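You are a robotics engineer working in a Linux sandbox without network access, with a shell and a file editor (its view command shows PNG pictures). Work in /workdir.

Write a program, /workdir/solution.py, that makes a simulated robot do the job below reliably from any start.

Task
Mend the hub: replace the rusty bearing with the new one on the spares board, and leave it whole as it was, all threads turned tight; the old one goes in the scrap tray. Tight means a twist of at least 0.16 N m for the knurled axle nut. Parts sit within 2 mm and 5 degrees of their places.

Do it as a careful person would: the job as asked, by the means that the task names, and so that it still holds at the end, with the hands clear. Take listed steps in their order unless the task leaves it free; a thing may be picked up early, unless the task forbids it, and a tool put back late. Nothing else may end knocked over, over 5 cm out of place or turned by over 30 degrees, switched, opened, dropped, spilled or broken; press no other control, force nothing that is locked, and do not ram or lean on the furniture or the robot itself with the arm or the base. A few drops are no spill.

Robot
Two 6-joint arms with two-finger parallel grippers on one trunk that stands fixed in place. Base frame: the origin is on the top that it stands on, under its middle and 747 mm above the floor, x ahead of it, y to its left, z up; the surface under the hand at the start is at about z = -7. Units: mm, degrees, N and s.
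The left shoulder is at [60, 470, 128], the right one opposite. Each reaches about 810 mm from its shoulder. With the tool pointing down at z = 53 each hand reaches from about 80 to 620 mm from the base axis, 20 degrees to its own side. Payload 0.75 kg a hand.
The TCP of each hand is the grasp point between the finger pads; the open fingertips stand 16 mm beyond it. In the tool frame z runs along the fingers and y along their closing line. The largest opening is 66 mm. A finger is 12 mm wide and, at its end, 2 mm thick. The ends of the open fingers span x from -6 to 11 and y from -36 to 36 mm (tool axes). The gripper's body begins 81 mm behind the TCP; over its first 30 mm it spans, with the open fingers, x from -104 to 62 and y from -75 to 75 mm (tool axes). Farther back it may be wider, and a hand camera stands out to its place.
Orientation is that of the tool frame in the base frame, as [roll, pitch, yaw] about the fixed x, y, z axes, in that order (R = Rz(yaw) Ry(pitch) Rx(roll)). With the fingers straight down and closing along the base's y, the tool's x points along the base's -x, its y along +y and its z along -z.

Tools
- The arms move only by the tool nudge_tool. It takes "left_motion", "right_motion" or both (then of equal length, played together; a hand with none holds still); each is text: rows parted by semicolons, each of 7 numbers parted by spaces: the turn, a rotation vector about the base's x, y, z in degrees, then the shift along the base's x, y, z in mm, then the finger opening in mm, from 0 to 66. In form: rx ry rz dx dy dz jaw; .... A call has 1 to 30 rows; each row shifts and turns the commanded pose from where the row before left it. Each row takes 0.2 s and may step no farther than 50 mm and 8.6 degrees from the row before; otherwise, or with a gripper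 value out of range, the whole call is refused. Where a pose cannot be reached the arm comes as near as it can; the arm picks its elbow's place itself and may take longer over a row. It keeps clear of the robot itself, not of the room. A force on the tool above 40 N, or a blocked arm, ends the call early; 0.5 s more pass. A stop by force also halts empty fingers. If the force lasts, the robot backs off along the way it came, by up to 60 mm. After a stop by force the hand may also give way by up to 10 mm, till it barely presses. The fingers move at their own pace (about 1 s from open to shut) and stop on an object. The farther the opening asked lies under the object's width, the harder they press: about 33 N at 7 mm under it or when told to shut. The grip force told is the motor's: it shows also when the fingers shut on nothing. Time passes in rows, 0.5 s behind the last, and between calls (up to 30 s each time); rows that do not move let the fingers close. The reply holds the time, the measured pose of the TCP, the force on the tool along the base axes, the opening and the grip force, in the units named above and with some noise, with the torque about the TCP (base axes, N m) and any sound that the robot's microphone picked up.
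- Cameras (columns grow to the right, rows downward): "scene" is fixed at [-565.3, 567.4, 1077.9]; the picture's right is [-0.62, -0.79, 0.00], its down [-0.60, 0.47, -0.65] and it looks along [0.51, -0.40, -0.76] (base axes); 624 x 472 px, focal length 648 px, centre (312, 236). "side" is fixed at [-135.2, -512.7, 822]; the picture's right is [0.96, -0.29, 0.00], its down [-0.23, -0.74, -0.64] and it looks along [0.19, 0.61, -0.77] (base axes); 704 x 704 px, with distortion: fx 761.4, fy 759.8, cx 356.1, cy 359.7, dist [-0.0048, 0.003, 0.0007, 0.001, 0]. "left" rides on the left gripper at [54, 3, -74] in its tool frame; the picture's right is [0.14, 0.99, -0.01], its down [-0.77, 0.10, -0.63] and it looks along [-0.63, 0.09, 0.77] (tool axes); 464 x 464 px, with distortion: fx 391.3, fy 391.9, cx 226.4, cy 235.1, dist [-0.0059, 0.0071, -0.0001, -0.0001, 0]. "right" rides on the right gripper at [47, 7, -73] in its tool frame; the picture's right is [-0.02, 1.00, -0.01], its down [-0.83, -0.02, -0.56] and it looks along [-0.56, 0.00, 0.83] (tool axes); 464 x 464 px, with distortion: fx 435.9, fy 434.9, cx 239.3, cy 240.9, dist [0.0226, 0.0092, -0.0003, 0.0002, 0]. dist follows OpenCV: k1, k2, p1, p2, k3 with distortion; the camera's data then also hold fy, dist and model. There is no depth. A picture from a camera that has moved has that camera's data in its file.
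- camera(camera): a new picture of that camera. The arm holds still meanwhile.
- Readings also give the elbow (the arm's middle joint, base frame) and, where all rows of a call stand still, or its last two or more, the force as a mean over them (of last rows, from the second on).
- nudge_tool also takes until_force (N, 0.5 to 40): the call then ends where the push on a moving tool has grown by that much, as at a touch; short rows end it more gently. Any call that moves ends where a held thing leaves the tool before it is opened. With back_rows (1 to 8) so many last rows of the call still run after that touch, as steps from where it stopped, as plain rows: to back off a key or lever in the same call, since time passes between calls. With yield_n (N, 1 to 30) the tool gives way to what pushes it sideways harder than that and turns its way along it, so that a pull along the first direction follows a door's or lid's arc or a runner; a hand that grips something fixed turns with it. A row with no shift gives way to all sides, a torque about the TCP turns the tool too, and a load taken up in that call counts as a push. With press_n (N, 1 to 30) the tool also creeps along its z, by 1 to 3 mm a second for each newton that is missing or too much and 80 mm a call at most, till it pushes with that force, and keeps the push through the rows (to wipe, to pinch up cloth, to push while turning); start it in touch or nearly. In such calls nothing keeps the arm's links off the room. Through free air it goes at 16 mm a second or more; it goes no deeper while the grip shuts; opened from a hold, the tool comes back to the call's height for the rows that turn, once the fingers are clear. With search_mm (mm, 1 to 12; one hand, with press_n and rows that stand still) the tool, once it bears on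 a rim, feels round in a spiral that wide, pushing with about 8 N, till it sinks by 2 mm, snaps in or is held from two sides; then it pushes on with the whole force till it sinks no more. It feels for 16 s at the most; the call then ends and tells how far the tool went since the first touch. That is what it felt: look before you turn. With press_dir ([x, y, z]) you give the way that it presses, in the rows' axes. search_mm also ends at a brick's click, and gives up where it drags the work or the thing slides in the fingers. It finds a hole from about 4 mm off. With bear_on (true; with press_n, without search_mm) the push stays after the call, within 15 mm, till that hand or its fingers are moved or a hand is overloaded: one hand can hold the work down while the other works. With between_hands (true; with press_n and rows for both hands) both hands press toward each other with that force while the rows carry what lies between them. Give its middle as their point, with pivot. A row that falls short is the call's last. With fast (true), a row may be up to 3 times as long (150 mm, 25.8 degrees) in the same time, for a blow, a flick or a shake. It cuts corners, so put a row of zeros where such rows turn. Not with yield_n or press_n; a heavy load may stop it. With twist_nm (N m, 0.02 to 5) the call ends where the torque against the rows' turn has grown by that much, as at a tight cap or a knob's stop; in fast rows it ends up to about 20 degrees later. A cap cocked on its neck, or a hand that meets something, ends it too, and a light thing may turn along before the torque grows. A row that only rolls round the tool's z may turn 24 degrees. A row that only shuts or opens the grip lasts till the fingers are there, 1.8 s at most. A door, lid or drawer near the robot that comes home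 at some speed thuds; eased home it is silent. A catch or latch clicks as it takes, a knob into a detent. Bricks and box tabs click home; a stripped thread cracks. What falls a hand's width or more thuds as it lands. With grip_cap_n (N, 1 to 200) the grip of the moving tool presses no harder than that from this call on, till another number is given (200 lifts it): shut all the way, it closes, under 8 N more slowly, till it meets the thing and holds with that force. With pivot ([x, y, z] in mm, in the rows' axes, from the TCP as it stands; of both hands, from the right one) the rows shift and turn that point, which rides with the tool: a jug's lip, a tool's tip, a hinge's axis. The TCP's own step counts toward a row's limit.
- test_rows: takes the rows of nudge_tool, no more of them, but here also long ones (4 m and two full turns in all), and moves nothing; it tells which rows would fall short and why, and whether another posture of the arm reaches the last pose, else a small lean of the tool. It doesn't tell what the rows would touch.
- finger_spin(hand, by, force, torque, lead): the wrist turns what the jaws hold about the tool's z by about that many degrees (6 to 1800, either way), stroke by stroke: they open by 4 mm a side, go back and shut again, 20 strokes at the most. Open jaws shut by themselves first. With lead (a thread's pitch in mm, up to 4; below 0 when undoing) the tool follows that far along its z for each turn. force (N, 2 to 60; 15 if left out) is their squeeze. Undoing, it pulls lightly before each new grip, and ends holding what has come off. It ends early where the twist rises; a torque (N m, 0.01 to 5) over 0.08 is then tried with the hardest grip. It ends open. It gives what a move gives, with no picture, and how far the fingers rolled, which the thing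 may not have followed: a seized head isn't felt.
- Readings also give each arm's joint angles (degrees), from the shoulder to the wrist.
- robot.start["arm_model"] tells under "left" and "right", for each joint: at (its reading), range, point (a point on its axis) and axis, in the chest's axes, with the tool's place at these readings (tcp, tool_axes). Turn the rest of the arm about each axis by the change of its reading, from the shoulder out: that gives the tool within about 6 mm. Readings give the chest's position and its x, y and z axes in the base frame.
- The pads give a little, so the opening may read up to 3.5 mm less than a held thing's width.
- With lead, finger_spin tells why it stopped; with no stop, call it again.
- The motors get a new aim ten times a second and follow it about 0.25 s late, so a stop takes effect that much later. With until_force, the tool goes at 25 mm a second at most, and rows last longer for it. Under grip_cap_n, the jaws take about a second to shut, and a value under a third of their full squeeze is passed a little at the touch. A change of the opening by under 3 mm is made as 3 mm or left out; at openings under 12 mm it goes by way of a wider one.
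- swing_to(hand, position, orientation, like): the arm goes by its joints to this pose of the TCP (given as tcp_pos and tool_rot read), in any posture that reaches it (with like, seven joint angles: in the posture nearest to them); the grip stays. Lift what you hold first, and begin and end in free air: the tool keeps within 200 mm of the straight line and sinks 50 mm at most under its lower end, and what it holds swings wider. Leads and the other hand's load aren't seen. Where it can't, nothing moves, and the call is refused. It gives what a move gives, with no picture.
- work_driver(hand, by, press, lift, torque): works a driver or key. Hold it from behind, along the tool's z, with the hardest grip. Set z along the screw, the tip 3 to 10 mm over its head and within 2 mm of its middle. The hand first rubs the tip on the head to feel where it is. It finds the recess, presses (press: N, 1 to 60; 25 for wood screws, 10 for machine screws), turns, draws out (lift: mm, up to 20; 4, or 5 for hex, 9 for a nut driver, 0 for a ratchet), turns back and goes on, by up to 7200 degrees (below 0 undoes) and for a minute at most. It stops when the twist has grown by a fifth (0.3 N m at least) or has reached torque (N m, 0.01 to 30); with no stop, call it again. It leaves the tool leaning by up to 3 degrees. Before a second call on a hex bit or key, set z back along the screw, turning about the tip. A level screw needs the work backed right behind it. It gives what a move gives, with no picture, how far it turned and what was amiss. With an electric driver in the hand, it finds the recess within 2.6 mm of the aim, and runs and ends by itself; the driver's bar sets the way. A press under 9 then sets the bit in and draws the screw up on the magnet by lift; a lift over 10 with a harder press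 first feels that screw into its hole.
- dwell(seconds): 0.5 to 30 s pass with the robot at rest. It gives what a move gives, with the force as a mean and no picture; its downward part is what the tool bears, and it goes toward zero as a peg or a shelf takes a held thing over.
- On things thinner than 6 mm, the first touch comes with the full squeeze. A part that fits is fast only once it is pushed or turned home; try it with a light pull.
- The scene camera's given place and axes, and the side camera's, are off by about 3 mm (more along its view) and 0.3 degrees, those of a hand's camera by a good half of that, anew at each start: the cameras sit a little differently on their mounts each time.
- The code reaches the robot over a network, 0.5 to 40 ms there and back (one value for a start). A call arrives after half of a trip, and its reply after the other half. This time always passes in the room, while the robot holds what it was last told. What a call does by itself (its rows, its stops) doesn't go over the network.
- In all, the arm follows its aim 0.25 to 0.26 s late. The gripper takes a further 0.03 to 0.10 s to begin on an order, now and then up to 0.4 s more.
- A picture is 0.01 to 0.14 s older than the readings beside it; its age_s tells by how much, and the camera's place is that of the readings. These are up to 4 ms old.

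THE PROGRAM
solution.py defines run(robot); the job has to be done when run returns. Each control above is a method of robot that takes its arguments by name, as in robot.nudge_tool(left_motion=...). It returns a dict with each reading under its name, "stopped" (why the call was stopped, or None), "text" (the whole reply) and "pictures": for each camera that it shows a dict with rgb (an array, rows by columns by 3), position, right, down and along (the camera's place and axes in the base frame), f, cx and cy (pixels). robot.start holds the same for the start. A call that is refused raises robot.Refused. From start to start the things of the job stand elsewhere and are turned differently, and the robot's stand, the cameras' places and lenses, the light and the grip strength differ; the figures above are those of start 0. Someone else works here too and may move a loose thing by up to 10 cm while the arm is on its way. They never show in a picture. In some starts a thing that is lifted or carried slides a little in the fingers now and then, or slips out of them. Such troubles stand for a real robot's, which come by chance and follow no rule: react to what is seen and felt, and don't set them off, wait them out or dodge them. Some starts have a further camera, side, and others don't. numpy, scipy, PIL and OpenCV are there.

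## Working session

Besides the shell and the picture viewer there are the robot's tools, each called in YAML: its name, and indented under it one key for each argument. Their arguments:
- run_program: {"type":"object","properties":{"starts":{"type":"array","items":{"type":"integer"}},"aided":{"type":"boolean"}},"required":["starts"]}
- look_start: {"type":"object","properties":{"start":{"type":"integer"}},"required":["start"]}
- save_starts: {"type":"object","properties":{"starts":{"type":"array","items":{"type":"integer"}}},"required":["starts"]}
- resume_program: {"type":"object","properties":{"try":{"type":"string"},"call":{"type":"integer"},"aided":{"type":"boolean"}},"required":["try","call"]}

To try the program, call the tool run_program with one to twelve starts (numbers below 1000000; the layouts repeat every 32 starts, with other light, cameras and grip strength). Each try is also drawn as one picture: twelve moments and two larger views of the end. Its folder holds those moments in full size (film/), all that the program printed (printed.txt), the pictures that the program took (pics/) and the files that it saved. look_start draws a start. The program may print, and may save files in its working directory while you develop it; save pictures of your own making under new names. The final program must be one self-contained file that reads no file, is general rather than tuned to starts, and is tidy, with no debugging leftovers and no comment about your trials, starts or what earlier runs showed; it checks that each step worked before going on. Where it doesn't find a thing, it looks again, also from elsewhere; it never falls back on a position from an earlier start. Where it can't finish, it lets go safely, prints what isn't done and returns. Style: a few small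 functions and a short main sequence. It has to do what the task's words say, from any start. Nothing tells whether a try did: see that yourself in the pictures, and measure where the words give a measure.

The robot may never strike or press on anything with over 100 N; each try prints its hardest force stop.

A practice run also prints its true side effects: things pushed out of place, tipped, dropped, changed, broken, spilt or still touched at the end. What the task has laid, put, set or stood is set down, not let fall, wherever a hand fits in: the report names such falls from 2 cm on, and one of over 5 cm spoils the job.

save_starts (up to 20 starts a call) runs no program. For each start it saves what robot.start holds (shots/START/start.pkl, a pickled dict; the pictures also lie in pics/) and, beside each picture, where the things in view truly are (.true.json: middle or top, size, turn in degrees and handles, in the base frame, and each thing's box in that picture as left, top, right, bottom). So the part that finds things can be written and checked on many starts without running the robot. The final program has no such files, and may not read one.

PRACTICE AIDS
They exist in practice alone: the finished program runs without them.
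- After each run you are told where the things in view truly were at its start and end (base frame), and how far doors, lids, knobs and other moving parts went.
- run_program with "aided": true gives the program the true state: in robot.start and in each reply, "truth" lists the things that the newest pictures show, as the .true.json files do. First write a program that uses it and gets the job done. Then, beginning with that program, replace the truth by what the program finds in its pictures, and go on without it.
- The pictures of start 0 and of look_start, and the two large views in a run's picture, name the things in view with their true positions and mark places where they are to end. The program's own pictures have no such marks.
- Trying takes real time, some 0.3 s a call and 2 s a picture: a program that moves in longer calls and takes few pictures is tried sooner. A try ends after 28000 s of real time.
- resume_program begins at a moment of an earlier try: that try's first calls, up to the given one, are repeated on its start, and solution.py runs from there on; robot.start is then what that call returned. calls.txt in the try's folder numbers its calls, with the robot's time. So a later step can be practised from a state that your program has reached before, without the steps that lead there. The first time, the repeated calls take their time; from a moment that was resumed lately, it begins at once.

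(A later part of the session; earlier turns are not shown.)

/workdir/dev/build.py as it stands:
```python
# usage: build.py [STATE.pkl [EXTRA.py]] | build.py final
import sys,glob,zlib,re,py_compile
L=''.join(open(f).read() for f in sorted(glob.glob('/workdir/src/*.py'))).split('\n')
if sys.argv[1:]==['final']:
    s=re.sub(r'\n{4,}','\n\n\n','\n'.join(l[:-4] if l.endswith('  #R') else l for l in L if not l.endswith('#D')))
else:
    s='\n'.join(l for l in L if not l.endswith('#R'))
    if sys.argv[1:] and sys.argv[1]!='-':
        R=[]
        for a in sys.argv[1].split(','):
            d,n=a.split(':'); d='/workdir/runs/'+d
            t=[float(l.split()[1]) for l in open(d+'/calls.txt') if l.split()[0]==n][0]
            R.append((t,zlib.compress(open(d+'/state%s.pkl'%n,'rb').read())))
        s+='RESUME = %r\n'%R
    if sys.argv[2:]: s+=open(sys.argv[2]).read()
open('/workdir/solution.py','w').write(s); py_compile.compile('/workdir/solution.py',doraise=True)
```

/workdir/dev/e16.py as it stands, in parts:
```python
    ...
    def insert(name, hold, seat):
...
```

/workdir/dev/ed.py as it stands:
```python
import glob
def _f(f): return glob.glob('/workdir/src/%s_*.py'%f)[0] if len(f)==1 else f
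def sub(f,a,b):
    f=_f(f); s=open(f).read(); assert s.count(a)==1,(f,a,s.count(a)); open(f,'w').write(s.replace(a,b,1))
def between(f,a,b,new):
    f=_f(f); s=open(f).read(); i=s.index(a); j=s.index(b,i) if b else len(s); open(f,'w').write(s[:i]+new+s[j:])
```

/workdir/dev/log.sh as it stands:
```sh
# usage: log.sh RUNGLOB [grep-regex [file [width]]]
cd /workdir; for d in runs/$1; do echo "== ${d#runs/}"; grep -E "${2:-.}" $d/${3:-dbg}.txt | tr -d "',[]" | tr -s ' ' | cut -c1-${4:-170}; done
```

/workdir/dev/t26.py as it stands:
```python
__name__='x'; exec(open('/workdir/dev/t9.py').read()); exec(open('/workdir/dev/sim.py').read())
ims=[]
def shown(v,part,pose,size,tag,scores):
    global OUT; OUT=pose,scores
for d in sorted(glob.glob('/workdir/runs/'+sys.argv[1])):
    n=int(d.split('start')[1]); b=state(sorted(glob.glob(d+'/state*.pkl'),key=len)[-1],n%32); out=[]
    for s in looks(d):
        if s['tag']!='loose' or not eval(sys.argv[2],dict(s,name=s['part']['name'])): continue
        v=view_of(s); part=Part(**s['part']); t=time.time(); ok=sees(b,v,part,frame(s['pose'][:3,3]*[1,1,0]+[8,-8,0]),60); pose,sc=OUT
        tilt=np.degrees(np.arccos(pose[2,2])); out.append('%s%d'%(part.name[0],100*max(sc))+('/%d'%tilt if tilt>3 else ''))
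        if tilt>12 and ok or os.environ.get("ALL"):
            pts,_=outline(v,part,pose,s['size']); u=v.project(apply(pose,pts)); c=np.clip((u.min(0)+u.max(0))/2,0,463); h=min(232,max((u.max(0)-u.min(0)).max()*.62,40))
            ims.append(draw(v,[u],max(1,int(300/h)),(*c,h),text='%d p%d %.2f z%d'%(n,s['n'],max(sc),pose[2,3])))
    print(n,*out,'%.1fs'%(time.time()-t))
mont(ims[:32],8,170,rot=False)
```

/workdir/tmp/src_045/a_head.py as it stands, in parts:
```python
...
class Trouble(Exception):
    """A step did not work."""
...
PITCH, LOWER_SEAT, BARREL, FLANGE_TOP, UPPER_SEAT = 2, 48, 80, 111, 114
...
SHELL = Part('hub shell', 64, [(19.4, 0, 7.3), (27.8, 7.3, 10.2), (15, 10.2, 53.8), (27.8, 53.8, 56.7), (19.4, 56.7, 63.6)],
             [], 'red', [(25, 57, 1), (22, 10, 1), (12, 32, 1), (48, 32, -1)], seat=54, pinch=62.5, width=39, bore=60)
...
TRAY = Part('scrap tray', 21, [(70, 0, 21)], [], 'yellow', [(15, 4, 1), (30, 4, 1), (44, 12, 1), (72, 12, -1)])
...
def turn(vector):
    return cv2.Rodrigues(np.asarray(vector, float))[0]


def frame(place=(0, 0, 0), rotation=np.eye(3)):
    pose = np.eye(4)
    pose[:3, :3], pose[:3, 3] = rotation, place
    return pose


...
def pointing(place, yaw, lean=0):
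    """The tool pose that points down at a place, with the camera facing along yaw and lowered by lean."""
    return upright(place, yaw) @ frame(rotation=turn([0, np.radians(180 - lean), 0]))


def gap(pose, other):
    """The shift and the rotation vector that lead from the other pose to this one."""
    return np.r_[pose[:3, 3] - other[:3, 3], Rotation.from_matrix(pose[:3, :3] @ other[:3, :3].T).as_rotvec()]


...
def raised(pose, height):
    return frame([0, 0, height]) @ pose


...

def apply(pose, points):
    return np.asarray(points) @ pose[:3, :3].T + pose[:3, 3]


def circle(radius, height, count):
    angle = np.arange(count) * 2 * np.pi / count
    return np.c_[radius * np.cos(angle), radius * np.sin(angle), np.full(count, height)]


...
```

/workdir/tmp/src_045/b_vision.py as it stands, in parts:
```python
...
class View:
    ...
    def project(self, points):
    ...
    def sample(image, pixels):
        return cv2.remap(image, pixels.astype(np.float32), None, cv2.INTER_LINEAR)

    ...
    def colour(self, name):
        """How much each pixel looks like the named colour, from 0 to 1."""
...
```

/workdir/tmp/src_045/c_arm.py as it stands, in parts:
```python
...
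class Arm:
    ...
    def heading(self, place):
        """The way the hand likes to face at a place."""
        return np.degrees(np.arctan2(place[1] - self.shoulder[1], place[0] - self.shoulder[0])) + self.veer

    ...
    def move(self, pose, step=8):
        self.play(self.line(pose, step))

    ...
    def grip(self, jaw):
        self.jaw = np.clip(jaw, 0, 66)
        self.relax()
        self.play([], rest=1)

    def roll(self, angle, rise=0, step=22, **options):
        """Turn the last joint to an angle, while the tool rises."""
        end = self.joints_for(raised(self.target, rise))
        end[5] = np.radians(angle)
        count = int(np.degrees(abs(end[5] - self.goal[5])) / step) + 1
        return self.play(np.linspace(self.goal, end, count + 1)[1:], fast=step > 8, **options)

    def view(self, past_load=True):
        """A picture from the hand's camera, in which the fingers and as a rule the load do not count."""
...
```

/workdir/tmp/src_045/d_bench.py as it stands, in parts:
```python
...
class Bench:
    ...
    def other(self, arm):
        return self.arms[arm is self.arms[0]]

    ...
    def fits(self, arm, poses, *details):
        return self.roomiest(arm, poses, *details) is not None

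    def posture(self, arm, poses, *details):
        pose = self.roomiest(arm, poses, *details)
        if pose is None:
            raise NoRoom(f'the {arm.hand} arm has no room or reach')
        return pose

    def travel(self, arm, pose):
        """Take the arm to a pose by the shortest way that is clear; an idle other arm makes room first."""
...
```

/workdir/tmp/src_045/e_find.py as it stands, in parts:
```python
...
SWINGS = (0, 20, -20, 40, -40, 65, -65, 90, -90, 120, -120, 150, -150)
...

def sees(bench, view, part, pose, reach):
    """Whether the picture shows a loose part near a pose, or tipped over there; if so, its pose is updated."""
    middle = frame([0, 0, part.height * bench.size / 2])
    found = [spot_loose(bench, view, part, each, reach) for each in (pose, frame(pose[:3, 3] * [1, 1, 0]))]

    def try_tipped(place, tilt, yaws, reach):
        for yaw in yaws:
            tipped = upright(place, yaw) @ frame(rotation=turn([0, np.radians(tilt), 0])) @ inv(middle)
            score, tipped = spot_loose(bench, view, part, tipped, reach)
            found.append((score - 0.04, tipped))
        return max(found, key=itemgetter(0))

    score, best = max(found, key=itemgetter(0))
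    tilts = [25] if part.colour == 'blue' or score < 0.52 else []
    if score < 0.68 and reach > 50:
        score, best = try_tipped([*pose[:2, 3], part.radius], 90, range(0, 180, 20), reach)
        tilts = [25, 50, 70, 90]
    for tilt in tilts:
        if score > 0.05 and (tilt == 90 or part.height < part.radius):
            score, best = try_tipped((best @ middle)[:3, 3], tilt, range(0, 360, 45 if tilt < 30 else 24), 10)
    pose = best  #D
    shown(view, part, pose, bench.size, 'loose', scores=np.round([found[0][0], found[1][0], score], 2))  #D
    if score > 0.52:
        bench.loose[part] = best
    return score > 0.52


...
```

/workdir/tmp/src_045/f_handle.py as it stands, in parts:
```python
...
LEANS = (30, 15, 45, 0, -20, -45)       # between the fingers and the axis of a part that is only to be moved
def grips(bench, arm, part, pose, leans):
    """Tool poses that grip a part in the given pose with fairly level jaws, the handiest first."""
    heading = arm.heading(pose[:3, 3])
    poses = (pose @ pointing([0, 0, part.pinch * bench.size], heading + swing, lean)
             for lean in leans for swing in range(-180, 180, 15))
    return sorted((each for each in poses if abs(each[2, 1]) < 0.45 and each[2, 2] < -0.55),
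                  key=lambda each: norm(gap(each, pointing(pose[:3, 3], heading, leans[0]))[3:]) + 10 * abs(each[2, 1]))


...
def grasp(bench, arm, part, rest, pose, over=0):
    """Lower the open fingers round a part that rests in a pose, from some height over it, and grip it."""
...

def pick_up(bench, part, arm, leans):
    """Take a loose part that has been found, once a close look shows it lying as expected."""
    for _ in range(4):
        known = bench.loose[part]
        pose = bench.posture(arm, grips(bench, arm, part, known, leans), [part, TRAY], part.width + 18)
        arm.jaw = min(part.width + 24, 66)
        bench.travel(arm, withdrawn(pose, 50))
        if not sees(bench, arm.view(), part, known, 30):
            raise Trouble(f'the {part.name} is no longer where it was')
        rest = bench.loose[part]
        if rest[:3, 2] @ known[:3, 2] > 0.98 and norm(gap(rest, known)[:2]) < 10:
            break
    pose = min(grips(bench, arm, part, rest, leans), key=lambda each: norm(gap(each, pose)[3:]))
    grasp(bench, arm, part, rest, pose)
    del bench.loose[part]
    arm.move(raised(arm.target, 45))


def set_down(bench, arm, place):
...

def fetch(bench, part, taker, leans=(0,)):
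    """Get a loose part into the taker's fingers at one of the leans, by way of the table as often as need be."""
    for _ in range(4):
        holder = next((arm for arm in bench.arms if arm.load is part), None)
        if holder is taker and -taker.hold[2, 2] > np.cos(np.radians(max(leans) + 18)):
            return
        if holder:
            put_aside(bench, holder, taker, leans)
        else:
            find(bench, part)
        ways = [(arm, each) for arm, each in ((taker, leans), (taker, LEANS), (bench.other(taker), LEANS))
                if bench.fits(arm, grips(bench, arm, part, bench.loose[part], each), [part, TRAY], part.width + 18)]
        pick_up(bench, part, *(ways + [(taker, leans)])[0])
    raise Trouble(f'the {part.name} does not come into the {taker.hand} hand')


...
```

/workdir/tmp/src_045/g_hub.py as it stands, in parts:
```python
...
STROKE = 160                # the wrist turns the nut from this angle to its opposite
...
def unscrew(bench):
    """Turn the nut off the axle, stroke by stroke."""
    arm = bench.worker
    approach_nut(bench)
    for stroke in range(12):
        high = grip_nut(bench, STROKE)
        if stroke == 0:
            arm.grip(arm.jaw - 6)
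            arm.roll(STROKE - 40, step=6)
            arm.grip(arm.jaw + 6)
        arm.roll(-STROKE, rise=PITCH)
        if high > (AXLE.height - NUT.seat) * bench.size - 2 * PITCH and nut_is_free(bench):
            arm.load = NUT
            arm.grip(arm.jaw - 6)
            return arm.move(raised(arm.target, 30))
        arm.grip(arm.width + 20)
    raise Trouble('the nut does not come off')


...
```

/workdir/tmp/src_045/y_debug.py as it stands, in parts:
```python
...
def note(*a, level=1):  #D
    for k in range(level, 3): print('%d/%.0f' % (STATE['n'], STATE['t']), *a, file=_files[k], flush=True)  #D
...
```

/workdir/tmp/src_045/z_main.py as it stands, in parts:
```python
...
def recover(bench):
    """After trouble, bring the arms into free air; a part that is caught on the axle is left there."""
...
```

```bash
cd /workdir && python3 - <<'E'
import sys; sys.path.insert(0,'dev')
from ed import *
sub('a','''def apply(pose, points):''','''def reverse(pose, length):
    """The pose of a part of some length that is turned end for end."""
    return pose @ frame([0, 0, length], turn([0, np.pi, 0]))


def apply(pose, points):''')
sub('e','''def sees(bench, view, part, pose, reach):''','''def shell_way_round(bench, view, pose):
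    """The shell's pose or its reverse, judged by the end that faces the camera: the lower end is red inside."""
    near, far = sorted((pose, reverse(pose, SHELL.height * bench.size)), key=lambda each: norm(gap(each, view.pose)[:3]))
    red = view.sample(view.colour('red'), view.project(apply(near, circle(12, 0, 16)))[None])
    note('  red inside', red.mean(), level=2)  #D
    return near if red.mean() > 0.4 else far


def sees(bench, view, part, pose, reach):''')
sub('e','''    if score > 0.52:
        bench.loose[part] = best
    return score > 0.52
''','''    if score < (0.38 if part.colour == 'red' else 0.52):
        return False
    bench.loose[part] = shell_way_round(bench, view, best) if part.colour == 'red' else best
    return True
''')
sub('f','''    heading = arm.heading(pose[:3, 3])
    poses = (pose @ pointing([0, 0, part.pinch * bench.size], heading + swing, lean)''','''    heading, tall = arm.heading(pose[:3, 3]), part.height > part.radius
    poses = (pose @ pointing([0, 0, part.pinch * bench.size + tall * abs(lean + 15) / 20], heading + swing, lean)''')
sub('f','''def pick_up(bench, part, arm, leans):
    """Take a loose part that has been found, once a close look shows it lying as expected."""
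    for _ in range(4):
        known = bench.loose[part]
''','''def pick_up(bench, part, known, arm, leans):
    """Take a loose part that has been found in a pose, once a close look shows it lying as expected."""
    for _ in range(4):
''')
sub('f','''            break
    pose = min(grips(bench, arm, part, rest, leans), key=lambda each: norm(gap(each, pose)[3:]))
    grasp(bench, arm, part, rest, pose)
    del bench.loose[part]
    arm.move(raised(arm.target, 45))
''','''            options = grips(bench, arm, part, rest, leans) or [rest @ inv(known) @ pose]
            grasp(bench, arm, part, rest, min(options, key=lambda each: norm(gap(each, pose)[3:])))
            del bench.loose[part]
            return arm.move(raised(arm.target, 45))
        known = rest
    raise Trouble(f'it is not to be seen how the {part.name} lies')
''')
sub('f','''        ways = [(arm, each) for arm, each in ((taker, leans), (taker, LEANS), (bench.other(taker), LEANS))
                if bench.fits(arm, grips(bench, arm, part, bench.loose[part], each), [part, TRAY], part.width + 18)]
        pick_up(bench, part, *(ways + [(taker, leans)])[0])
''','''        pick_up(bench, part, *way_to_grip(bench, part, taker, leans))
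''')
sub('f','''def fetch(bench, part, taker, leans=(0,)):''','''def way_to_grip(bench, part, taker, leans):
    """The pose in which to take a loose part, the arm and the leans; if possible, the taker and these leans."""
    poses = [bench.loose[part]]
    if abs(poses[0][2, 2]) < 0.3 and len(part.solids) == 1:
        poses.append(reverse(poses[0], part.height * bench.size))
    for (arm, tilts), pose in product(((taker, leans), (taker, LEANS), (bench.other(taker), LEANS)), poses):
        if bench.fits(arm, grips(bench, arm, part, pose, tilts), [part, TRAY], part.width + 18):
            return pose, arm, tilts
    return poses[0], taker, leans


def fetch(bench, part, taker, leans=(0,)):''')
sub('g','arm.roll(-STROKE, rise=PITCH)','arm.roll(-STROKE)')
E
sed -i 's/^def shown(v,part,pose,size,tag,scores):/note=lambda *a,**k: print(*a,end=";") if os.environ.get("V") else None\ndef shown(v,part,pose,size,tag,scores):/; s/pose,sc=OUT$/pose,sc=OUT; pose=b.loose[part] if ok else pose/' dev/t26.py
V=1 ALL=1 python3 dev/t26.py '045_start5' 'n in (40,43,45,47,66,69,71,73,75,77,51,55)'
```

```text
  red inside 0.20154035;  red inside 0.97070384;  red inside 0.9305681;  red inside 0.80174565;  red inside 0.0;  red inside 0.28210598;  red inside 0.0;  red inside 0.0;  red inside 0.0024837693;5 h50/90 h49/90 h46/89 h52/90 h20/89 h47/89 h42/89 h44/90 h40/90 h42/90 h28/96 h19/93 9.4s
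```

View /workdir/tmp/m.png

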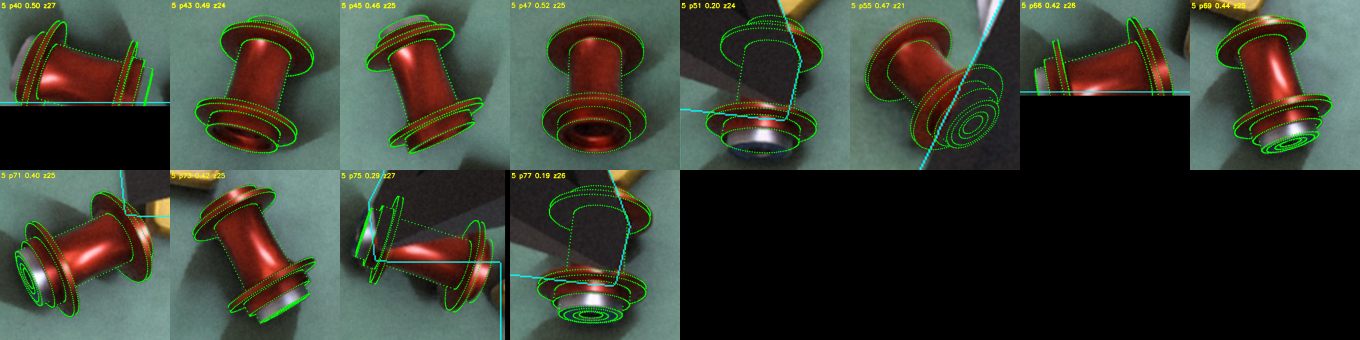

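```bash
cd /workdir && python3 - <<'E'
import sys; sys.path.insert(0,'dev')
from ed import *
sub('f','tall * abs(lean + 15) / 20], heading + swing, lean)','tall * max(lean, -lean / 2) / 15], heading + swing, lean)')
sub('e','''    red = view.sample(view.colour('red'), view.project(apply(near, circle(12, 0, 16)))[None])
    note('  red inside', red.mean(), level=2)  #D
    return near if red.mean() > 0.4 else far
''','''    bore = view.project(apply(near, circle(12, 0, 16)))[None]
    return near if view.sample(view.colour('red') - 0.4 * view.clear, bore).sum() > 0 else far
''')
E
python3 dev/build.py 045_start5:274
```

```text
(no output)
```

resume_program:
  try: "045_start5"
  call: 274
  aided: true

```text
start 5: the program ran to its end; ended at 1333 s after 791 calls; force stops 0; side effects: none; picture: runs/046_start5/film.png
truly, at the start (base frame, mm): axle stand middle [147.0, 40.0, 75.0], turned -103.0 degrees; bearing middle [12.0, -276.0, 3.0], turned -176.0 degrees; hub shell middle [147.0, 40.0, 87.0], turned -103.0 degrees; bearing middle [147.0, 40.0, 121.0], turned -103.0 degrees; dust cap middle [147.0, 40.0, 132.0], turned -103.0 degrees; knurled axle nut middle [147.0, 40.0, 147.0], turned -178.0 degrees; scrap tray top [88.0, 210.0, 2.0], turned 89.0 degrees; orange t-shirt middle [448.0, 411.0, 30.0], its own corners (two of the hem, then the upper outer ends) [[451.0, 498.0, 0.0], [453.0, 418.0, 0.0], [341.0, 385.0, -1.0], [532.0, 452.0, -1.0]], the middle of its top edge [402.0, 329.0, 0.0], 21% lying open; hub leaflet middle [389.0, 37.0, 131.0], turned -88.0 degrees; scrap tray middle [88.0, 210.0, 9.0], turned -91.0 degrees; spares board middle [65.0, -305.0, 2.0], turned -42.0 degrees
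truly, at the end (base frame, mm): axle stand middle [162.0, 48.0, 75.0], turned -89.0 degrees; hub shell middle [162.0, 48.0, 87.0], turned -117.0 degrees; bearing middle [162.0, 48.0, 121.0], turned -108.0 degrees; dust cap middle [162.0, 48.0, 132.0], turned -97.0 degrees; knurled axle nut middle [162.0, 48.0, 146.0], turned -128.0 degrees; rusty bearing middle [90.0, 204.0, 7.0], turned -47.0 degrees; scrap tray top [85.0, 206.0, 2.0], turned 89.0 degrees; orange t-shirt middle [448.0, 411.0, 31.0], its own corners (two of the hem, then the upper outer ends) [[451.0, 498.0, 0.0], [453.0, 418.0, 0.0], [341.0, 385.0, -1.0], [532.0, 452.0, -1.0]], the middle of its top edge [402.0, 329.0, 0.0], 21% lying open; spares board middle [65.0, -305.0, 2.0], turned -42.0 degrees
The hub is mended, and the rusty bearing is in the scrap tray.
```

```bash
cd /workdir && bash dev/log.sh '046*' '' dbg 240 | head -70
```

```text
== 046_start5
274/0 STEP remove hub shell (axle st 161 49 75 0) (hub she 161 49 87 0)
317/408 ! left stopped in row 19 (left hand): the held thing left the tool; the commanded pose is now the measured one 239.93 294.37 115.83 -1.6 2.1 -2.3
317/408 TROUBLE the left arm was stopped on its way | remove:1457 park:1085 put_aside:1053 set_down:1018 travel:665 play:438
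321/411 STEP remove hub shell (axle st 161 49 75 0) (hub she 263 349 26 90)
363/472 set hub shell 235.84 293.03 -1.04
366/476 STEP remove spacer tube (axle st 161 49 75 0)
434/550 set spacer tube 237.12 -61.98 -1.98
437/554 STEP remove rusty bearing (axle st 161 49 75 0) (bearing 12 -276 3 0) (bearing 237 298 65 0)
513/641 set rusty bearing 92.41 206.4 1.68
519/652 STEP mount new bearing (axle st 161 49 75 0) (bearing 12 -276 3 0) (bearing 237 298 65 0) (rusty b 90 204 7 0)
565/718 set new bearing 144.15 -98.52 -4.49
599/767 enter new bearing 0 left 2.5 0.13 -0.29
609/776 enter new bearing 1 left 3.8 -0.92 0.62
620/787 enter new bearing 2 left 3.8 0.31 0.8 
634/800 enter new bearing 3 left 2.6 0.32 -1.13
644/809 enter new bearing 4 left 3.2 -0.68 -1.05
657/821 enter new bearing 5 left -0.2 0.67 -0.77
675/841 slid new bearing left 1.6 high 9.0
681/849 mounted new bearing 0.0037357199055136903 (axle st 161 49 75 0) (bearing 161 49 53 0) (bearing 237 298 65 0)
681/849 STEP mount spacer tube (axle st 161 49 75 0) (spacer 234 -60 27 0)
732/916 enter spacer tube 0 left 0.2 0.73 -0.45
748/934 slid spacer tube left 2.2 high 0.2
754/941 mounted spacer tube -0.2039676798602983 (axle st 161 49 75 0) (spacer 161 49 87 0)
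754/941 STEP mount hub shell (axle st 161 49 75 0) (hub she 237 298 31 0)
799/994 enter hub shell 0 left -0.1 0.42 -1.93
810/1005 slid hub shell left 0.7 high -1.3
833/1029 before press 0.5654165246696721
839/1035 after press -0.36979916220283826 22.5
844/1040 mounted hub shell -0.15815972059048278 (axle st 161 49 75 0) (hub she 161 49 87 0)
844/1040 STEP mount dust cap (axle st 161 49 75 0) (dust ca -68 159 5 0)
881/1084 enter dust cap 0 left 0.3 0.34 -0.74
888/1092 slid dust cap left 0.4 high -1.6
894/1098 mounted dust cap -0.1566561704189411 (axle st 161 49 75 0) (dust ca 161 49 132 0)
894/1098 STEP mount axle nut (axle st 161 49 75 0) (knurled 237 147 5 0)
930/1141 enter axle nut 0 left 2.5 0.47 -0.07
1040/1300 ! left stopped in row 5 (left hand): the torque grew by the amount asked; the commanded pose is now the measured one 164.21 46.38 143.03 0.8 1.6 0.1
1054/1321 nut end 0.36304615510263716
1057/1324 mounted axle nut 0.6159250337816786 (axle st 162 48 75 0) (knurled 162 48 146 0)
1065/1332 END (axle st 162 48 75 0) (spacer 162 48 87 0) (hub she 162 48 87 0) (bearing 162 48 121 0) (dust ca 162 48 132 0) (knurled 162 48 146 0) (rusty b 90 204 7 0)
```

```bash
cd /workdir && cat > dev/e21.py <<'E'

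_set_down, _dropped = set_down, set()
def set_down(bench, arm, place):
    part = arm.load
    if part.name in _dropped or part.colour == 'rust':
        return _set_down(bench, arm, place)
    _dropped.add(part.name)
    lean = 78 if part.height < 20 else 55
    pose = bench.posture(arm, [pointing(place + [0, 0, 60], arm.heading(place) + s, lean) for s in SWINGS], (), 30, 0)
    bench.travel(arm, pose)
    arm.grip(66)
    raise Trouble('dropped on purpose')
_persist = persist
def persist(bench, step, *details):
    if step is mount: raise Trouble('enough')
    if step is remove and details[0].colour == 'rust': raise Trouble('enough')
    try: return _persist(bench, step, *details)
    except Trouble:
        if step is not remove or details[0] in bench.stack: raise
        note('GAVE UP', details[0].name); recover(bench)
VEERS = (0, 15, -15, 30)
_guesses = guesses
def guesses(*a):
    for k, g in enumerate(_guesses(*a)):
        if k < 7: yield g
E
python3 dev/build.py - dev/e21.py
```

```text
(no output)
```

run_program:
  starts: [0,2,3,11,14,16]
  aided: true

```text
start 0: the program ran to its end; ended at 692 s after 492 calls; force stops 0; side effects: hub shell is still touched; picture: runs/047_start0/film.png
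truly, at the start (base frame, mm): axle stand middle [124.0, -10.0, 66.0], turned -114.0 degrees; bearing middle [26.0, -232.0, 6.0], turned -92.0 degrees; hub shell middle [124.0, -10.0, 78.0], turned -114.0 degrees; bearing middle [124.0, -10.0, 110.0], turned -114.0 degrees; dust cap middle [124.0, -10.0, 122.0], turned -114.0 degrees; knurled axle nut middle [124.0, -10.0, 138.0], turned 176.0 degrees; scrap tray top [31.0, 247.0, -4.0], turned 138.0 degrees; hub leaflet middle [358.0, -44.0, 125.0], turned -74.0 degrees; orange t-shirt middle [358.0, 458.0, 25.0], its own corners (two of the hem, then the upper outer ends) [[348.0, 544.0, -6.0], [362.0, 466.0, -6.0], [257.0, 415.0, -6.0], [435.0, 511.0, -6.0]], the middle of its top edge [325.0, 370.0, -5.0], 21% lying open; scrap tray middle [31.0, 247.0, 3.0], turned -42.0 degrees; spares board middle [49.0, -253.0, -3.0], turned -74.0 degrees
truly, at the end (base frame, mm): 
Stopped because the right arm finds no clear way. Not done: remove spacer tube, remove rusty bearing, mount new bearing, mount spacer tube, mount hub shell, mount dust cap, mount axle nut.

start 2: the program ran to its end; ended at 673 s after 532 calls; force stops 0; side effects: none; picture: runs/047_start2/film.png
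truly, at the start (base frame, mm): axle stand middle [181.0, -166.0, 67.0], turned -102.0 degrees; bearing middle [181.0, -310.0, 11.0], turned 158.0 degrees; hub shell middle [181.0, -166.0, 78.0], turned -102.0 degrees; bearing middle [181.0, -166.0, 109.0], turned -102.0 degrees; dust cap middle [181.0, -166.0, 120.0], turned -102.0 degrees; knurled axle nut middle [181.0, -166.0, 132.0], turned -102.0 degrees; scrap tray top [88.0, 135.0, 2.0], turned 100.0 degrees; orange t-shirt middle [295.0, 445.0, 30.0], its own corners (two of the hem, then the upper outer ends) [[259.0, 523.0, 0.0], [297.0, 454.0, 0.0], [212.0, 373.0, -1.0], [352.0, 519.0, -1.0]], the middle of its top edge [291.0, 351.0, 0.0], 21% lying open; spares board middle [217.0, -305.0, 2.0], turned -55.0 degrees
truly, at the end (base frame, mm): axle stand middle [180.0, -166.0, 67.0], turned -102.0 degrees; bearing middle [181.0, -310.0, 11.0], turned 158.0 degrees; spacer tube middle [-28.0, -176.0, 24.0], turned 82.0 degrees; hub shell middle [341.0, -308.0, 28.0], turned 171.0 degrees; bearing middle [341.0, -308.0, 59.0], turned 171.0 degrees; dust cap middle [273.0, -64.0, 4.0], turned -86.0 degrees; knurled axle nut middle [160.0, -34.0, 4.0], turned -174.0 degrees; rusty bearing middle [180.0, -166.0, 48.0], turned -100.0 degrees; scrap tray top [88.0, 135.0, 2.0], turned 100.0 degrees; orange t-shirt middle [295.0, 445.0, 30.0], its own corners (two of the hem, then the upper outer ends) [[259.0, 523.0, 0.0], [297.0, 454.0, 0.0], [212.0, 373.0, -1.0], [352.0, 519.0, -1.0]], the middle of its top edge [291.0, 351.0, 0.0], 21% lying open; spares board middle [217.0, -305.0, 2.0], turned -55.0 degrees
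Stopped because enough. Not done: remove rusty bearing, mount new bearing, mount spacer tube, mount hub shell, mount dust cap, mount axle nut.

start 3: the program ran to its end; ended at 729 s after 518 calls; force stops 0; side effects: none; picture: runs/047_start3/film.png
truly, at the start (base frame, mm): axle stand middle [148.0, -17.0, 72.0], turned -107.0 degrees; bearing middle [126.0, -285.0, -1.0], turned -73.0 degrees; hub shell middle [148.0, -17.0, 84.0], turned -107.0 degrees; bearing middle [148.0, -17.0, 119.0], turned -107.0 degrees; dust cap middle [148.0, -17.0, 131.0], turned -107.0 degrees; knurled axle nut middle [148.0, -17.0, 147.0], turned -99.0 degrees; scrap tray top [90.0, 241.0, -2.0], turned 91.0 degrees; hub leaflet middle [381.0, -22.0, 126.0], turned -91.0 degrees; orange t-shirt middle [441.0, 346.0, 26.0], its own corners (two of the hem, then the upper outer ends) [[447.0, 432.0, -5.0], [447.0, 353.0, -5.0], [334.0, 322.0, -5.0], [526.0, 384.0, -5.0]], the middle of its top edge [393.0, 265.0, -4.0], 21% lying open; scrap tray middle [90.0, 241.0, 4.0], turned -89.0 degrees
truly, at the end (base frame, mm): axle stand middle [148.0, -17.0, 72.0], turned -107.0 degrees; bearing middle [126.0, -285.0, -1.0], turned -73.0 degrees; spacer tube middle [187.0, -176.0, 2.0], turned 156.0 degrees; hub shell middle [-130.0, -202.0, 27.0], turned -47.0 degrees; bearing middle [-130.0, -202.0, 62.0], turned -47.0 degrees; dust cap middle [-69.0, -129.0, 0.0], turned -157.0 degrees; knurled axle nut middle [102.0, -180.0, 7.0], turned -158.0 degrees; rusty bearing middle [148.0, -17.0, 49.0], turned -108.0 degrees; scrap tray top [90.0, 241.0, -2.0], turned 91.0 degrees; orange t-shirt middle [441.0, 346.0, 26.0], its own corners (two of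 the hem, then the upper outer ends) [[447.0, 432.0, -5.0], [447.0, 353.0, -5.0], [334.0, 322.0, -5.0], [526.0, 384.0, -5.0]], the middle of its top edge [393.0, 265.0, -4.0], 21% lying open; hub leaflet middle [381.0, -22.0, 126.0], turned -91.0 degrees; spares board middle [-38.0, -284.0, -3.0], turned -66.0 degrees; scrap tray middle [90.0, 241.0, 4.0], turned -89.0 degrees
Stopped because enough. Not done: remove rusty bearing, mount new bearing, mount spacer tube, mount hub shell, mount dust cap, mount axle nut.

start 11: the program ran to its end; ended at 802 s after 574 calls; force stops 0; side effects: none; picture: runs/047_start11/film.png
truly, at the start (base frame, mm): axle stand middle [178.0, -152.0, 64.0], turned -94.0 degrees; bearing middle [204.0, -359.0, 0.0], turned -133.0 degrees; hub shell middle [178.0, -152.0, 75.0], turned -94.0 degrees; bearing middle [178.0, -152.0, 106.0], turned -94.0 degrees; dust cap middle [178.0, -152.0, 116.0], turned -94.0 degrees; knurled axle nut middle [178.0, -152.0, 128.0], turned -94.0 degrees; scrap tray top [190.0, 161.0, -1.0], turned 53.0 degrees; orange t-shirt middle [433.0, 417.0, 28.0], its own corners (two of the hem, then the upper outer ends) [[416.0, 501.0, -3.0], [437.0, 425.0, -3.0], [336.0, 365.0, -3.0], [505.0, 476.0, -3.0]], the middle of its top edge [408.0, 326.0, -2.0], 21% lying open; spares board middle [146.0, -327.0, 0.0], turned -34.0 degrees; hub leaflet middle [448.0, -78.0, 128.0], turned -77.0 degrees
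truly, at the end (base frame, mm): axle stand middle [178.0, -152.0, 64.0], turned -94.0 degrees; bearing middle [204.0, -359.0, 0.0], turned -133.0 degrees; spacer tube middle [306.0, -153.0, 3.0], turned -158.0 degrees; hub shell middle [294.0, -251.0, 25.0], turned -154.0 degrees; bearing middle [295.0, -251.0, 56.0], turned -154.0 degrees; dust cap middle [359.0, -176.0, 2.0], turned 114.0 degrees; knurled axle nut middle [220.0, -235.0, 8.0], turned 34.0 degrees; rusty bearing middle [178.0, -153.0, 45.0], turned -94.0 degrees; scrap tray top [190.0, 161.0, -1.0], turned 53.0 degrees; orange t-shirt middle [433.0, 417.0, 28.0], its own corners (two of the hem, then the upper outer ends) [[416.0, 501.0, -3.0], [437.0, 425.0, -3.0], [336.0, 365.0, -3.0], [505.0, 476.0, -3.0]], the middle of its top edge [408.0, 326.0, -2.0], 21% lying open; spares board middle [146.0, -327.0, 0.0], turned -34.0 degrees; hub leaflet middle [448.0, -78.0, 128.0], turned -77.0 degrees; scrap tray middle [190.0, 161.0, 6.0], turned -127.0 degrees
Stopped because enough. Not done: remove rusty bearing, mount new bearing, mount spacer tube, mount hub shell, mount dust cap, mount axle nut.

start 14: the program ran to its end; ended at 581 s after 435 calls; force stops 0; side effects: none; picture: runs/047_start14/film.png
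truly, at the start (base frame, mm): axle stand middle [121.0, -66.0, 70.0], turned -119.0 degrees; bearing middle [202.0, -278.0, 12.0], turned 144.0 degrees; hub shell middle [121.0, -66.0, 81.0], turned -119.0 degrees; bearing middle [121.0, -66.0, 113.0], turned -119.0 degrees; dust cap middle [121.0, -66.0, 124.0], turned -119.0 degrees; knurled axle nut middle [121.0, -66.0, 139.0], turned 65.0 degrees; rusty bearing middle [121.0, -66.0, 49.0], turned -119.0 degrees; scrap tray top [266.0, 227.0, 2.0], turned 71.0 degrees; hub leaflet middle [461.0, -107.0, 131.0], turned -96.0 degrees; spares board middle [214.0, -267.0, 3.0], turned -73.0 degrees; scrap tray middle [266.0, 227.0, 9.0], turned -109.0 degrees
truly, at the end (base frame, mm): axle stand middle [121.0, -66.0, 70.0], turned -119.0 degrees; bearing middle [202.0, -278.0, 12.0], turned 144.0 degrees; spacer tube middle [121.0, -66.0, 81.0], turned -121.0 degrees; hub shell middle [255.0, 8.0, 24.0], turned 153.0 degrees; bearing middle [240.0, -20.0, 24.0], turned 153.0 degrees; dust cap middle [18.0, -187.0, 5.0], turned 129.0 degrees; knurled axle nut middle [252.0, -97.0, 4.0], turned -17.0 degrees; rusty bearing middle [121.0, -66.0, 49.0], turned -121.0 degrees; scrap tray top [266.0, 227.0, 2.0], turned 71.0 degrees; hub leaflet middle [461.0, -107.0, 131.0], turned -96.0 degrees; spares board middle [214.0, -267.0, 3.0], turned -73.0 degrees; orange t-shirt middle [522.0, 438.0, 31.0], its own corners (two of the hem, then the upper outer ends) [[515.0, 524.0, 0.0], [527.0, 446.0, 0.0], [419.0, 399.0, -1.0], [601.0, 488.0, -1.0]], the middle of its top edge [486.0, 351.0, 0.0], 21% lying open; scrap tray middle [266.0, 227.0, 9.0], turned -109.0 degrees
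Stopped because the right arm was stopped on its way. Not done: remove spacer tube, remove rusty bearing, mount new bearing, mount spacer tube, mount hub shell, mount dust cap, mount axle nut.

start 16: the program ran to its end; ended at 688 s after 477 calls; force stops 0; side effects: none; picture: runs/047_start16/film.png
truly, at the start (base frame, mm): axle stand middle [156.0, -104.0, 70.0], turned -67.0 degrees; bearing middle [98.0, -252.0, 1.0], turned 99.0 degrees; hub shell middle [156.0, -104.0, 82.0], turned -67.0 degrees; bearing middle [156.0, -104.0, 115.0], turned -67.0 degrees; dust cap middle [156.0, -104.0, 127.0], turned -67.0 degrees; knurled axle nut middle [156.0, -104.0, 140.0], turned 52.0 degrees; scrap tray top [179.0, 205.0, 0.0], turned 81.0 degrees; orange t-shirt middle [466.0, 372.0, 28.0], its own corners (two of the hem, then the upper outer ends) [[468.0, 458.0, -3.0], [471.0, 379.0, -3.0], [360.0, 344.0, -3.0], [550.0, 413.0, -3.0]], the middle of its top edge [421.0, 289.0, -2.0], 21% lying open; spares board middle [67.0, -316.0, 0.0], turned -117.0 degrees; hub leaflet middle [395.0, -13.0, 128.0], turned -101.0 degrees; scrap tray middle [179.0, 205.0, 6.0], turned -99.0 degrees
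truly, at the end (base frame, mm): 
Stopped because enough. Not done: remove rusty bearing, mount new bearing, mount spacer tube, mount hub shell, mount dust cap, mount axle nut.
```

```bash
cd /workdir; bash dev/log.sh '047*' 'STEP remove|TROUB|!|Error|GAVE| set ' dbg 200 | sed 's/(axle st[^)]*)//'
```

```text
== 047_start0
83/127 STEP remove axle nut  (knurled 124 -10 138 0)
186/260 TROUBLE dropped on purpose | remove:1457 park:1085 put_aside:1053 set_down:1560
193/266 STEP remove axle nut 
234/319 set axle nut 119.45 -141.07 -0.38
237/324 STEP remove dust cap 
268/362 TROUBLE dropped on purpose | remove:1457 park:1085 put_aside:1053 set_down:1560
275/368 STEP remove dust cap 
284/396 TROUBLE the dust cap is no longer where it was | remove:1457 park:1084 fetch:1078 pick_up:1002
291/404 STEP remove dust cap 
307/430 TROUBLE the fingers missed the dust cap | remove:1457 park:1084 fetch:1078 pick_up:1006 grasp:968
314/437 STEP remove dust cap 
320/453 TROUBLE the dust cap is no longer where it was | remove:1457 park:1084 fetch:1078 pick_up:1002
320/453 GAVE UP dust cap
330/464 STEP remove hub shell 
378/520 TROUBLE dropped on purpose | remove:1457 park:1085 put_aside:1053 set_down:1560
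385/527 STEP remove hub shell 
391/546 TROUBLE the hub shell is no longer where it was | remove:1457 park:1084 fetch:1078 pick_up:1002
396/552 ! right "right hand out of reach approached as far as the arm can: row 4 (row 4: the arm cant take that pose from this posture; short by 24.0 mm and 7.0 degrees)" 200.92 -197.44 86.7 -2.1 3.3 
396/552 STEP remove hub shell 
405/583 TROUBLE the hub shell is no longer where it was | remove:1457 park:1084 fetch:1078 pick_up:1002
412/591 STEP remove hub shell 
446/645 TROUBLE the hub shell does not come to rest where it should | remove:1457 park:1085 put_aside:1053 set_down:1554 set_down:1022
446/645 GAVE UP hub shell
453/651 STEP remove spacer tube 
456/657 TROUBLE the right arm finds no clear way | remove:1456 take_off:1184 grip_on_axle:1127 travel:663
460/660 STEP remove spacer tube 
463/663 TROUBLE the right arm finds no clear way | remove:1456 take_off:1184 grip_on_axle:1127 travel:663
467/667 STEP remove spacer tube 
470/670 TROUBLE the right arm finds no clear way | remove:1456 take_off:1184 grip_on_axle:1127 travel:663
474/673 STEP remove spacer tube 
477/676 TROUBLE the right arm finds no clear way | remove:1456 take_off:1184 grip_on_axle:1127 travel:663
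== 047_start11
82/112 STEP remove axle nut  (knurled 178 -152 128 0)
232/302 TROUBLE dropped on purpose | remove:1457 park:1085 put_aside:1053 set_down:1560
239/308 STEP remove axle nut  (knurled 220 -235 8 90)
242/315 TROUBLE the right arm has no room or reach | remove:1457 park:1084 fetch:1078 pick_up:998 posture:645
249/331 STEP remove axle nut  (knurled 220 -235 8 90)
258/358 TROUBLE the axle nut is no longer where it was | remove:1457 park:1084 fetch:1078 pick_up:1002
265/366 STEP remove axle nut  (knurled 220 -235 8 90)
268/370 TROUBLE the right arm has no room or reach | remove:1457 park:1084 fetch:1078 pick_up:998 posture:645
268/370 GAVE UP axle nut
275/385 STEP remove dust cap  (dust ca 178 -152 116 0)
308/424 TROUBLE dropped on purpose | remove:1457 park:1085 put_aside:1053 set_down:1560
315/431 STEP remove dust cap  (dust ca 359 -176 2 180)
318/437 TROUBLE the right arm has no room or reach | remove:1457 park:1084 fetch:1078 pick_up:998 posture:645
325/452 STEP remove dust cap  (dust ca 359 -176 2 180)
328/455 TROUBLE the right arm has no room or reach | remove:1457 park:1084 fetch:1078 pick_up:998 posture:645
335/470 STEP remove dust cap  (dust ca 359 -176 2 180)
344/490 TROUBLE the right arm has no room or reach | remove:1457 park:1084 fetch:1078 pick_up:998 posture:645
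344/490 GAVE UP dust cap
351/504 STEP remove hub shell  (hub she 178 -152 75 0)
397/557 TROUBLE dropped on purpose | remove:1457 park:1085 put_aside:1053 set_down:1560
404/563 STEP remove hub shell  (hub she 301 -241 21 90)
426/603 TROUBLE the hub shell is not in the fingers | remove:1457 park:1085 put_aside:1053 set_down:1554 set_down:1019 check_load:984
430/606 STEP remove hub shell  (hub she 284 -266 75 31)
469/663 set hub shell 289.23 -248.81 0.31
472/667 STEP remove spacer tube 
517/725 TROUBLE dropped on purpose | remove:1457 park:1085 put_aside:1053 set_down:1560
524/731 STEP remove spacer tube  (spacer 306 -153 3 90)
530/745 TROUBLE the spacer tube is no longer where it was | remove:1457 park:1084 fetch:1078 pick_up:1002
537/752 STEP remove spacer tube  (spacer 306 -153 3 90)
543/765 TROUBLE the spacer tube is no longer where it was | remove:1457 park:1084 fetch:1078 pick_up:1002
550/772 STEP remove spacer tube  (spacer 306 -153 3 90)
556/782 TROUBLE the spacer tube is no longer where it was | remove:1457 park:1084 fetch:1078 pick_up:1002
556/782 GAVE UP spacer tube
== 047_start14
82/120 STEP remove axle nut  (knurled 121 -66 139 0)
220/294 TROUBLE dropped on purpose | remove:1457 park:1085 put_aside:1053 set_down:1560
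227/300 STEP remove axle nut  (knurled 242 -118 4 180)
269/353 set axle nut 255.9 -93.34 -3.3 
272/357 STEP remove dust cap  (dust ca 121 -66 124 0)
302/396 TROUBLE dropped on purpose | remove:1457 park:1085 put_aside:1053 set_down:1560
309/403 STEP remove dust cap  (dust ca 18 -187 5 180)
312/409 TROUBLE the right arm has no room or reach | remove:1457 park:1084 fetch:1078 pick_up:998 posture:645
319/423 STEP remove dust cap  (dust ca 18 -187 5 180)
331/458 TROUBLE the dust cap is no longer where it was | remove:1457 park:1084 fetch:1078 pick_up:1002
338/466 STEP remove dust cap  (dust ca 18 -187 5 180)
341/471 TROUBLE the right arm has no room or reach | remove:1457 park:1084 fetch:1078 pick_up:998 posture:645
341/471 GAVE UP dust cap
348/485 STEP remove hub shell  (hub she 121 -66 81 0)
390/538 TROUBLE dropped on purpose | remove:1457 park:1085 put_aside:1053 set_down:1560
397/545 STEP remove hub shell  (hub she 255 8 24 90)
398/549 ! right right hand out of reach approached as far as the arm can: row 18 (row 18: joint 4 at its end (1 is at the shoulder); short by 6.0 mm and 4.0 degrees) 235.44 -25.53 123.43 -5.6 -14.3 -3
398/549 TROUBLE the right arm was stopped on its way | remove:1457 park:1084 fetch:1077 find:819 look:698 travel:665 play:438
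402/552 STEP remove hub shell  (hub she 255 8 24 90)
403/553 ! right right hand out of reach approached as far as the arm can: row 5 (row 5: joint 4 at its end (1 is at the shoulder); short by 2.0 mm and 7.0 degrees) 234.72 -27.54 123.52 -3.0 -9.5 -1.0
403/553 TROUBLE the right arm was stopped on its way | remove:1457 park:1084 fetch:1077 find:819 look:698 travel:665 play:438
407/556 STEP remove hub shell  (hub she 255 8 24 90)
408/558 ! right right hand out of reach approached as far as the arm can: row 4 (row 4: joint 4 at its end (1 is at the shoulder); short by 7.0 mm and 7.0 degrees) 240.85 -31.3 122.96 -5.7 -12.9 -4.0
408/558 TROUBLE the right arm was stopped on its way | remove:1457 park:1084 fetch:1077 find:819 look:698 travel:665 play:438
408/558 GAVE UP hub shell
412/561 STEP remove spacer tube 
413/562 ! right right hand out of reach approached as far as the arm can: row 5 (row 5: joint 4 at its end (1 is at the shoulder); short by 11.0 mm and 3.0 degrees) 198.87 -43.99 156.77 5.0 12.2 0.9
413/562 TROUBLE the right arm was stopped on its way | remove:1456 take_off:1184 grip_on_axle:1123 find_hub:753 look:698 travel:665 play:438
417/565 STEP remove spacer tube 
418/566 ! right right hand out of reach approached as far as the arm can: row 4 (row 4: joint 4 at its end (1 is at the shoulder); short by 11.0 mm and 4.0 degrees) 173.03 -55.83 178.64 4.7 14.7 2.3
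418/566 TROUBLE the right arm was stopped on its way | remove:1456 take_off:1184 grip_on_axle:1123 find_hub:753 look:698 travel:665 play:438
422/569 STEP remove spacer tube 
423/571 ! right right hand out of reach approached as far as the arm can: row 4 (row 4: joint 4 6 at its end (1 is at the shoulder); short by 18.0 mm and 6.0 degrees) 157.43 -61.82 180.44 4.3 15.6 3.6
423/571 TROUBLE the right arm was stopped on its way | remove:1456 take_off:1184 grip_on_axle:1123 find_hub:753 look:698 travel:665 play:438
427/574 STEP remove spacer tube 
428/575 ! right right hand out of reach approached as far as the arm can: row 4 (row 4: joint 4 at its end (1 is at the shoulder); short by 3.0 mm and 4.0 degrees) 150.66 -69.33 181.67 4.7 15.3 3.4
428/575 TROUBLE the right arm was stopped on its way | remove:1456 take_off:1184 grip_on_axle:1123 find_hub:753 look:698 travel:665 play:438
433/580 ! right right hand out of reach approached as far as the arm can: row 9 (row 9: joint 4 at its end (1 is at the shoulder); short by 11.0 mm and 3.0 degrees) 267.48 -157.89 236.77 7.3 9.4 3.9
== 047_start16
84/117 STEP remove axle nut  (knurled 156 -104 140 0)
198/266 TROUBLE dropped on purpose | remove:1457 park:1085 put_aside:1053 set_down:1560
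205/273 STEP remove axle nut  (knurled -13 -185 9 90)
211/294 TROUBLE the axle nut is no longer where it was | remove:1457 park:1084 fetch:1078 pick_up:1002
218/302 STEP remove axle nut  (knurled -13 -185 9 90)
236/335 TROUBLE there is no free place for the axle nut | remove:1457 park:1085 put_aside:1054
243/372 STEP remove axle nut  (knurled -15 -187 91 91)
243/372 TROUBLE there is no free place for the axle nut | remove:1457 park:1085 put_aside:1054
243/372 GAVE UP axle nut
250/408 STEP remove dust cap  (dust ca 156 -104 127 0)
257/420 ! right heard: thud 148.32 -105.92 162.04 0.5 1.6 5.5
282/451 TROUBLE dropped on purpose | remove:1457 park:1085 put_aside:1053 set_down:1560
289/458 STEP remove dust cap 
295/476 TROUBLE the dust cap is no longer where it was | remove:1457 park:1084 fetch:1078 pick_up:1002
302/484 STEP remove dust cap 
305/490 TROUBLE the right arm has no room or reach | remove:1457 park:1084 fetch:1078 pick_up:998 posture:645
312/498 STEP remove dust cap 
315/504 TROUBLE the right arm has no room or reach | remove:1457 park:1084 fetch:1078 pick_up:998 posture:645
315/504 GAVE UP dust cap
325/522 STEP remove hub shell 
368/569 TROUBLE the right arm finds no clear way | remove:1457 park:1085 put_aside:1053 set_down:1558 travel:663
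372/572 STEP remove hub shell 
394/596 set hub shell -12.22 -166.45 0.17
397/600 STEP remove spacer tube 
440/649 TROUBLE the right arm finds no clear way | remove:1457 park:1085 put_aside:1053 set_down:1558 travel:663
444/652 STEP remove spacer tube 
463/672 set spacer tube 211.86 -215.95 0.38
== 047_start2
83/113 STEP remove axle nut  (knurled 181 -166 132 0)
214/277 ! right "right hand out of reach approached as far as the arm can: row 25 (row 25: the arm would meet the robots body; short by 4.0 mm and 6.0 degrees)" 110.73 55.81 117.33 1.8 0.2 3.0
214/277 TROUBLE the right arm was stopped on its way | remove:1457 park:1085 put_aside:1053 set_down:1558 travel:665 play:438
218/280 STEP remove axle nut  (knurled 102 55 118 62)
239/304 set axle nut 168.01 -32.56 -1.05
242/308 STEP remove dust cap  (dust ca 180 -166 120 0)
273/347 TROUBLE dropped on purpose | remove:1457 park:1085 put_aside:1053 set_down:1560
280/354 STEP remove dust cap  (dust ca 281 11 4 0)
319/399 set dust cap 280.75 -62.97 -1.01
325/407 STEP remove hub shell  (hub she 180 -166 78 0)
371/461 TROUBLE dropped on purpose | remove:1457 park:1085 put_aside:1053 set_down:1560
378/467 STEP remove hub shell  (hub she 356 -301 23 90)
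395/500 ! right "right hand out of reach approached as far as the arm can: row 7 (row 7: the arm cant take that pose from this posture; short by 8.0 mm and 2.0 degrees)" 332.67 -314.88 67.95 0.5 3.8 -
395/500 TROUBLE the right arm was stopped on its way | remove:1457 park:1084 fetch:1078 pick_up:1008 move:470 play:438
400/505 ! right "right hand out of reach approached as far as the arm can: row 2 (row 2: the arm cant take that pose from this posture; short by 4.0 mm and 0.0 degrees)" 332.59 -314.08 71.87 -1.9 5.5 
400/505 STEP remove hub shell  (hub she 353 -297 69 91)
421/530 set hub shell 348.03 -308.35 0.37
424/534 STEP remove spacer tube 
468/589 TROUBLE dropped on purpose | remove:1457 park:1085 put_aside:1053 set_down:1560
475/596 STEP remove spacer tube  (spacer 278 -212 6 90)
517/653 set spacer tube -23.61 -171.78 0.62
== 047_start3
82/123 STEP remove axle nut  (knurled 148 -17 147 0)
172/241 TROUBLE dropped on purpose | remove:1457 park:1085 put_aside:1053 set_down:1560
179/248 STEP remove axle nut  (knurled 102 -180 7 90)
185/265 TROUBLE the axle nut is no longer where it was | remove:1457 park:1084 fetch:1078 pick_up:1002
192/274 STEP remove axle nut  (knurled 102 -180 7 90)
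201/293 TROUBLE the axle nut is no longer where it was | remove:1457 park:1084 fetch:1078 pick_up:1002
208/300 STEP remove axle nut  (knurled 102 -180 7 90)
215/326 TROUBLE the axle nut is no longer where it was | remove:1457 park:1084 fetch:1078 pick_up:1002
215/326 GAVE UP axle nut
222/334 STEP remove dust cap  (dust ca 148 -17 131 0)
258/391 TROUBLE dropped on purpose | remove:1457 park:1085 put_aside:1053 set_down:1560
265/398 STEP remove dust cap  (dust ca -81 -136 0 180)
268/405 TROUBLE the right arm has no room or reach | remove:1457 park:1084 fetch:1078 pick_up:998 posture:645
275/419 STEP remove dust cap  (dust ca -81 -136 0 180)
290/443 TROUBLE the fingers missed the dust cap | remove:1457 park:1084 fetch:1078 pick_up:1006 grasp:968
297/449 STEP remove dust cap  (dust ca -69 -128 0 180)
313/475 TROUBLE the fingers missed the dust cap | remove:1457 park:1084 fetch:1078 pick_up:1006 grasp:968
313/475 GAVE UP dust cap
323/488 STEP remove hub shell  (hub she 148 -17 84 0)
368/538 TROUBLE the right arm finds no clear way | remove:1457 park:1085 put_aside:1053 set_down:1558 travel:663
372/542 STEP remove hub shell  (hub she 147 -17 210 0)
393/566 set hub shell -135.65 -195.43 0.31
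396/570 STEP remove spacer tube 
444/633 TROUBLE dropped on purpose | remove:1457 park:1085 put_aside:1053 set_down:1560
451/639 STEP remove spacer tube  (spacer 187 -176 2 90)
464/658 TROUBLE the fingers do not get round the spacer tube | remove:1457 park:1084 fetch:1078 pick_up:1006 grasp:964
471/665 STEP remove spacer tube  (spacer 187 -176 2 90)
483/683 TROUBLE the fingers do not get round the spacer tube | remove:1457 park:1084 fetch:1078 pick_up:1006 grasp:964
490/690 STEP remove spacer tube  (spacer 187 -176 2 90)
501/711 TROUBLE the fingers do not get round the spacer tube | remove:1457 park:1084 fetch:1078 pick_up:1006 grasp:964
501/711 GAVE UP spacer tube
516/729 ! right right hand out of reach approached as far as the arm can: row 19 (row 19: joint 4 6 at its end (1 is at the shoulder); short by 21.0 mm and 7.0 degrees) 229.77 -241.48 289.8 -5.4 -5.7 
```

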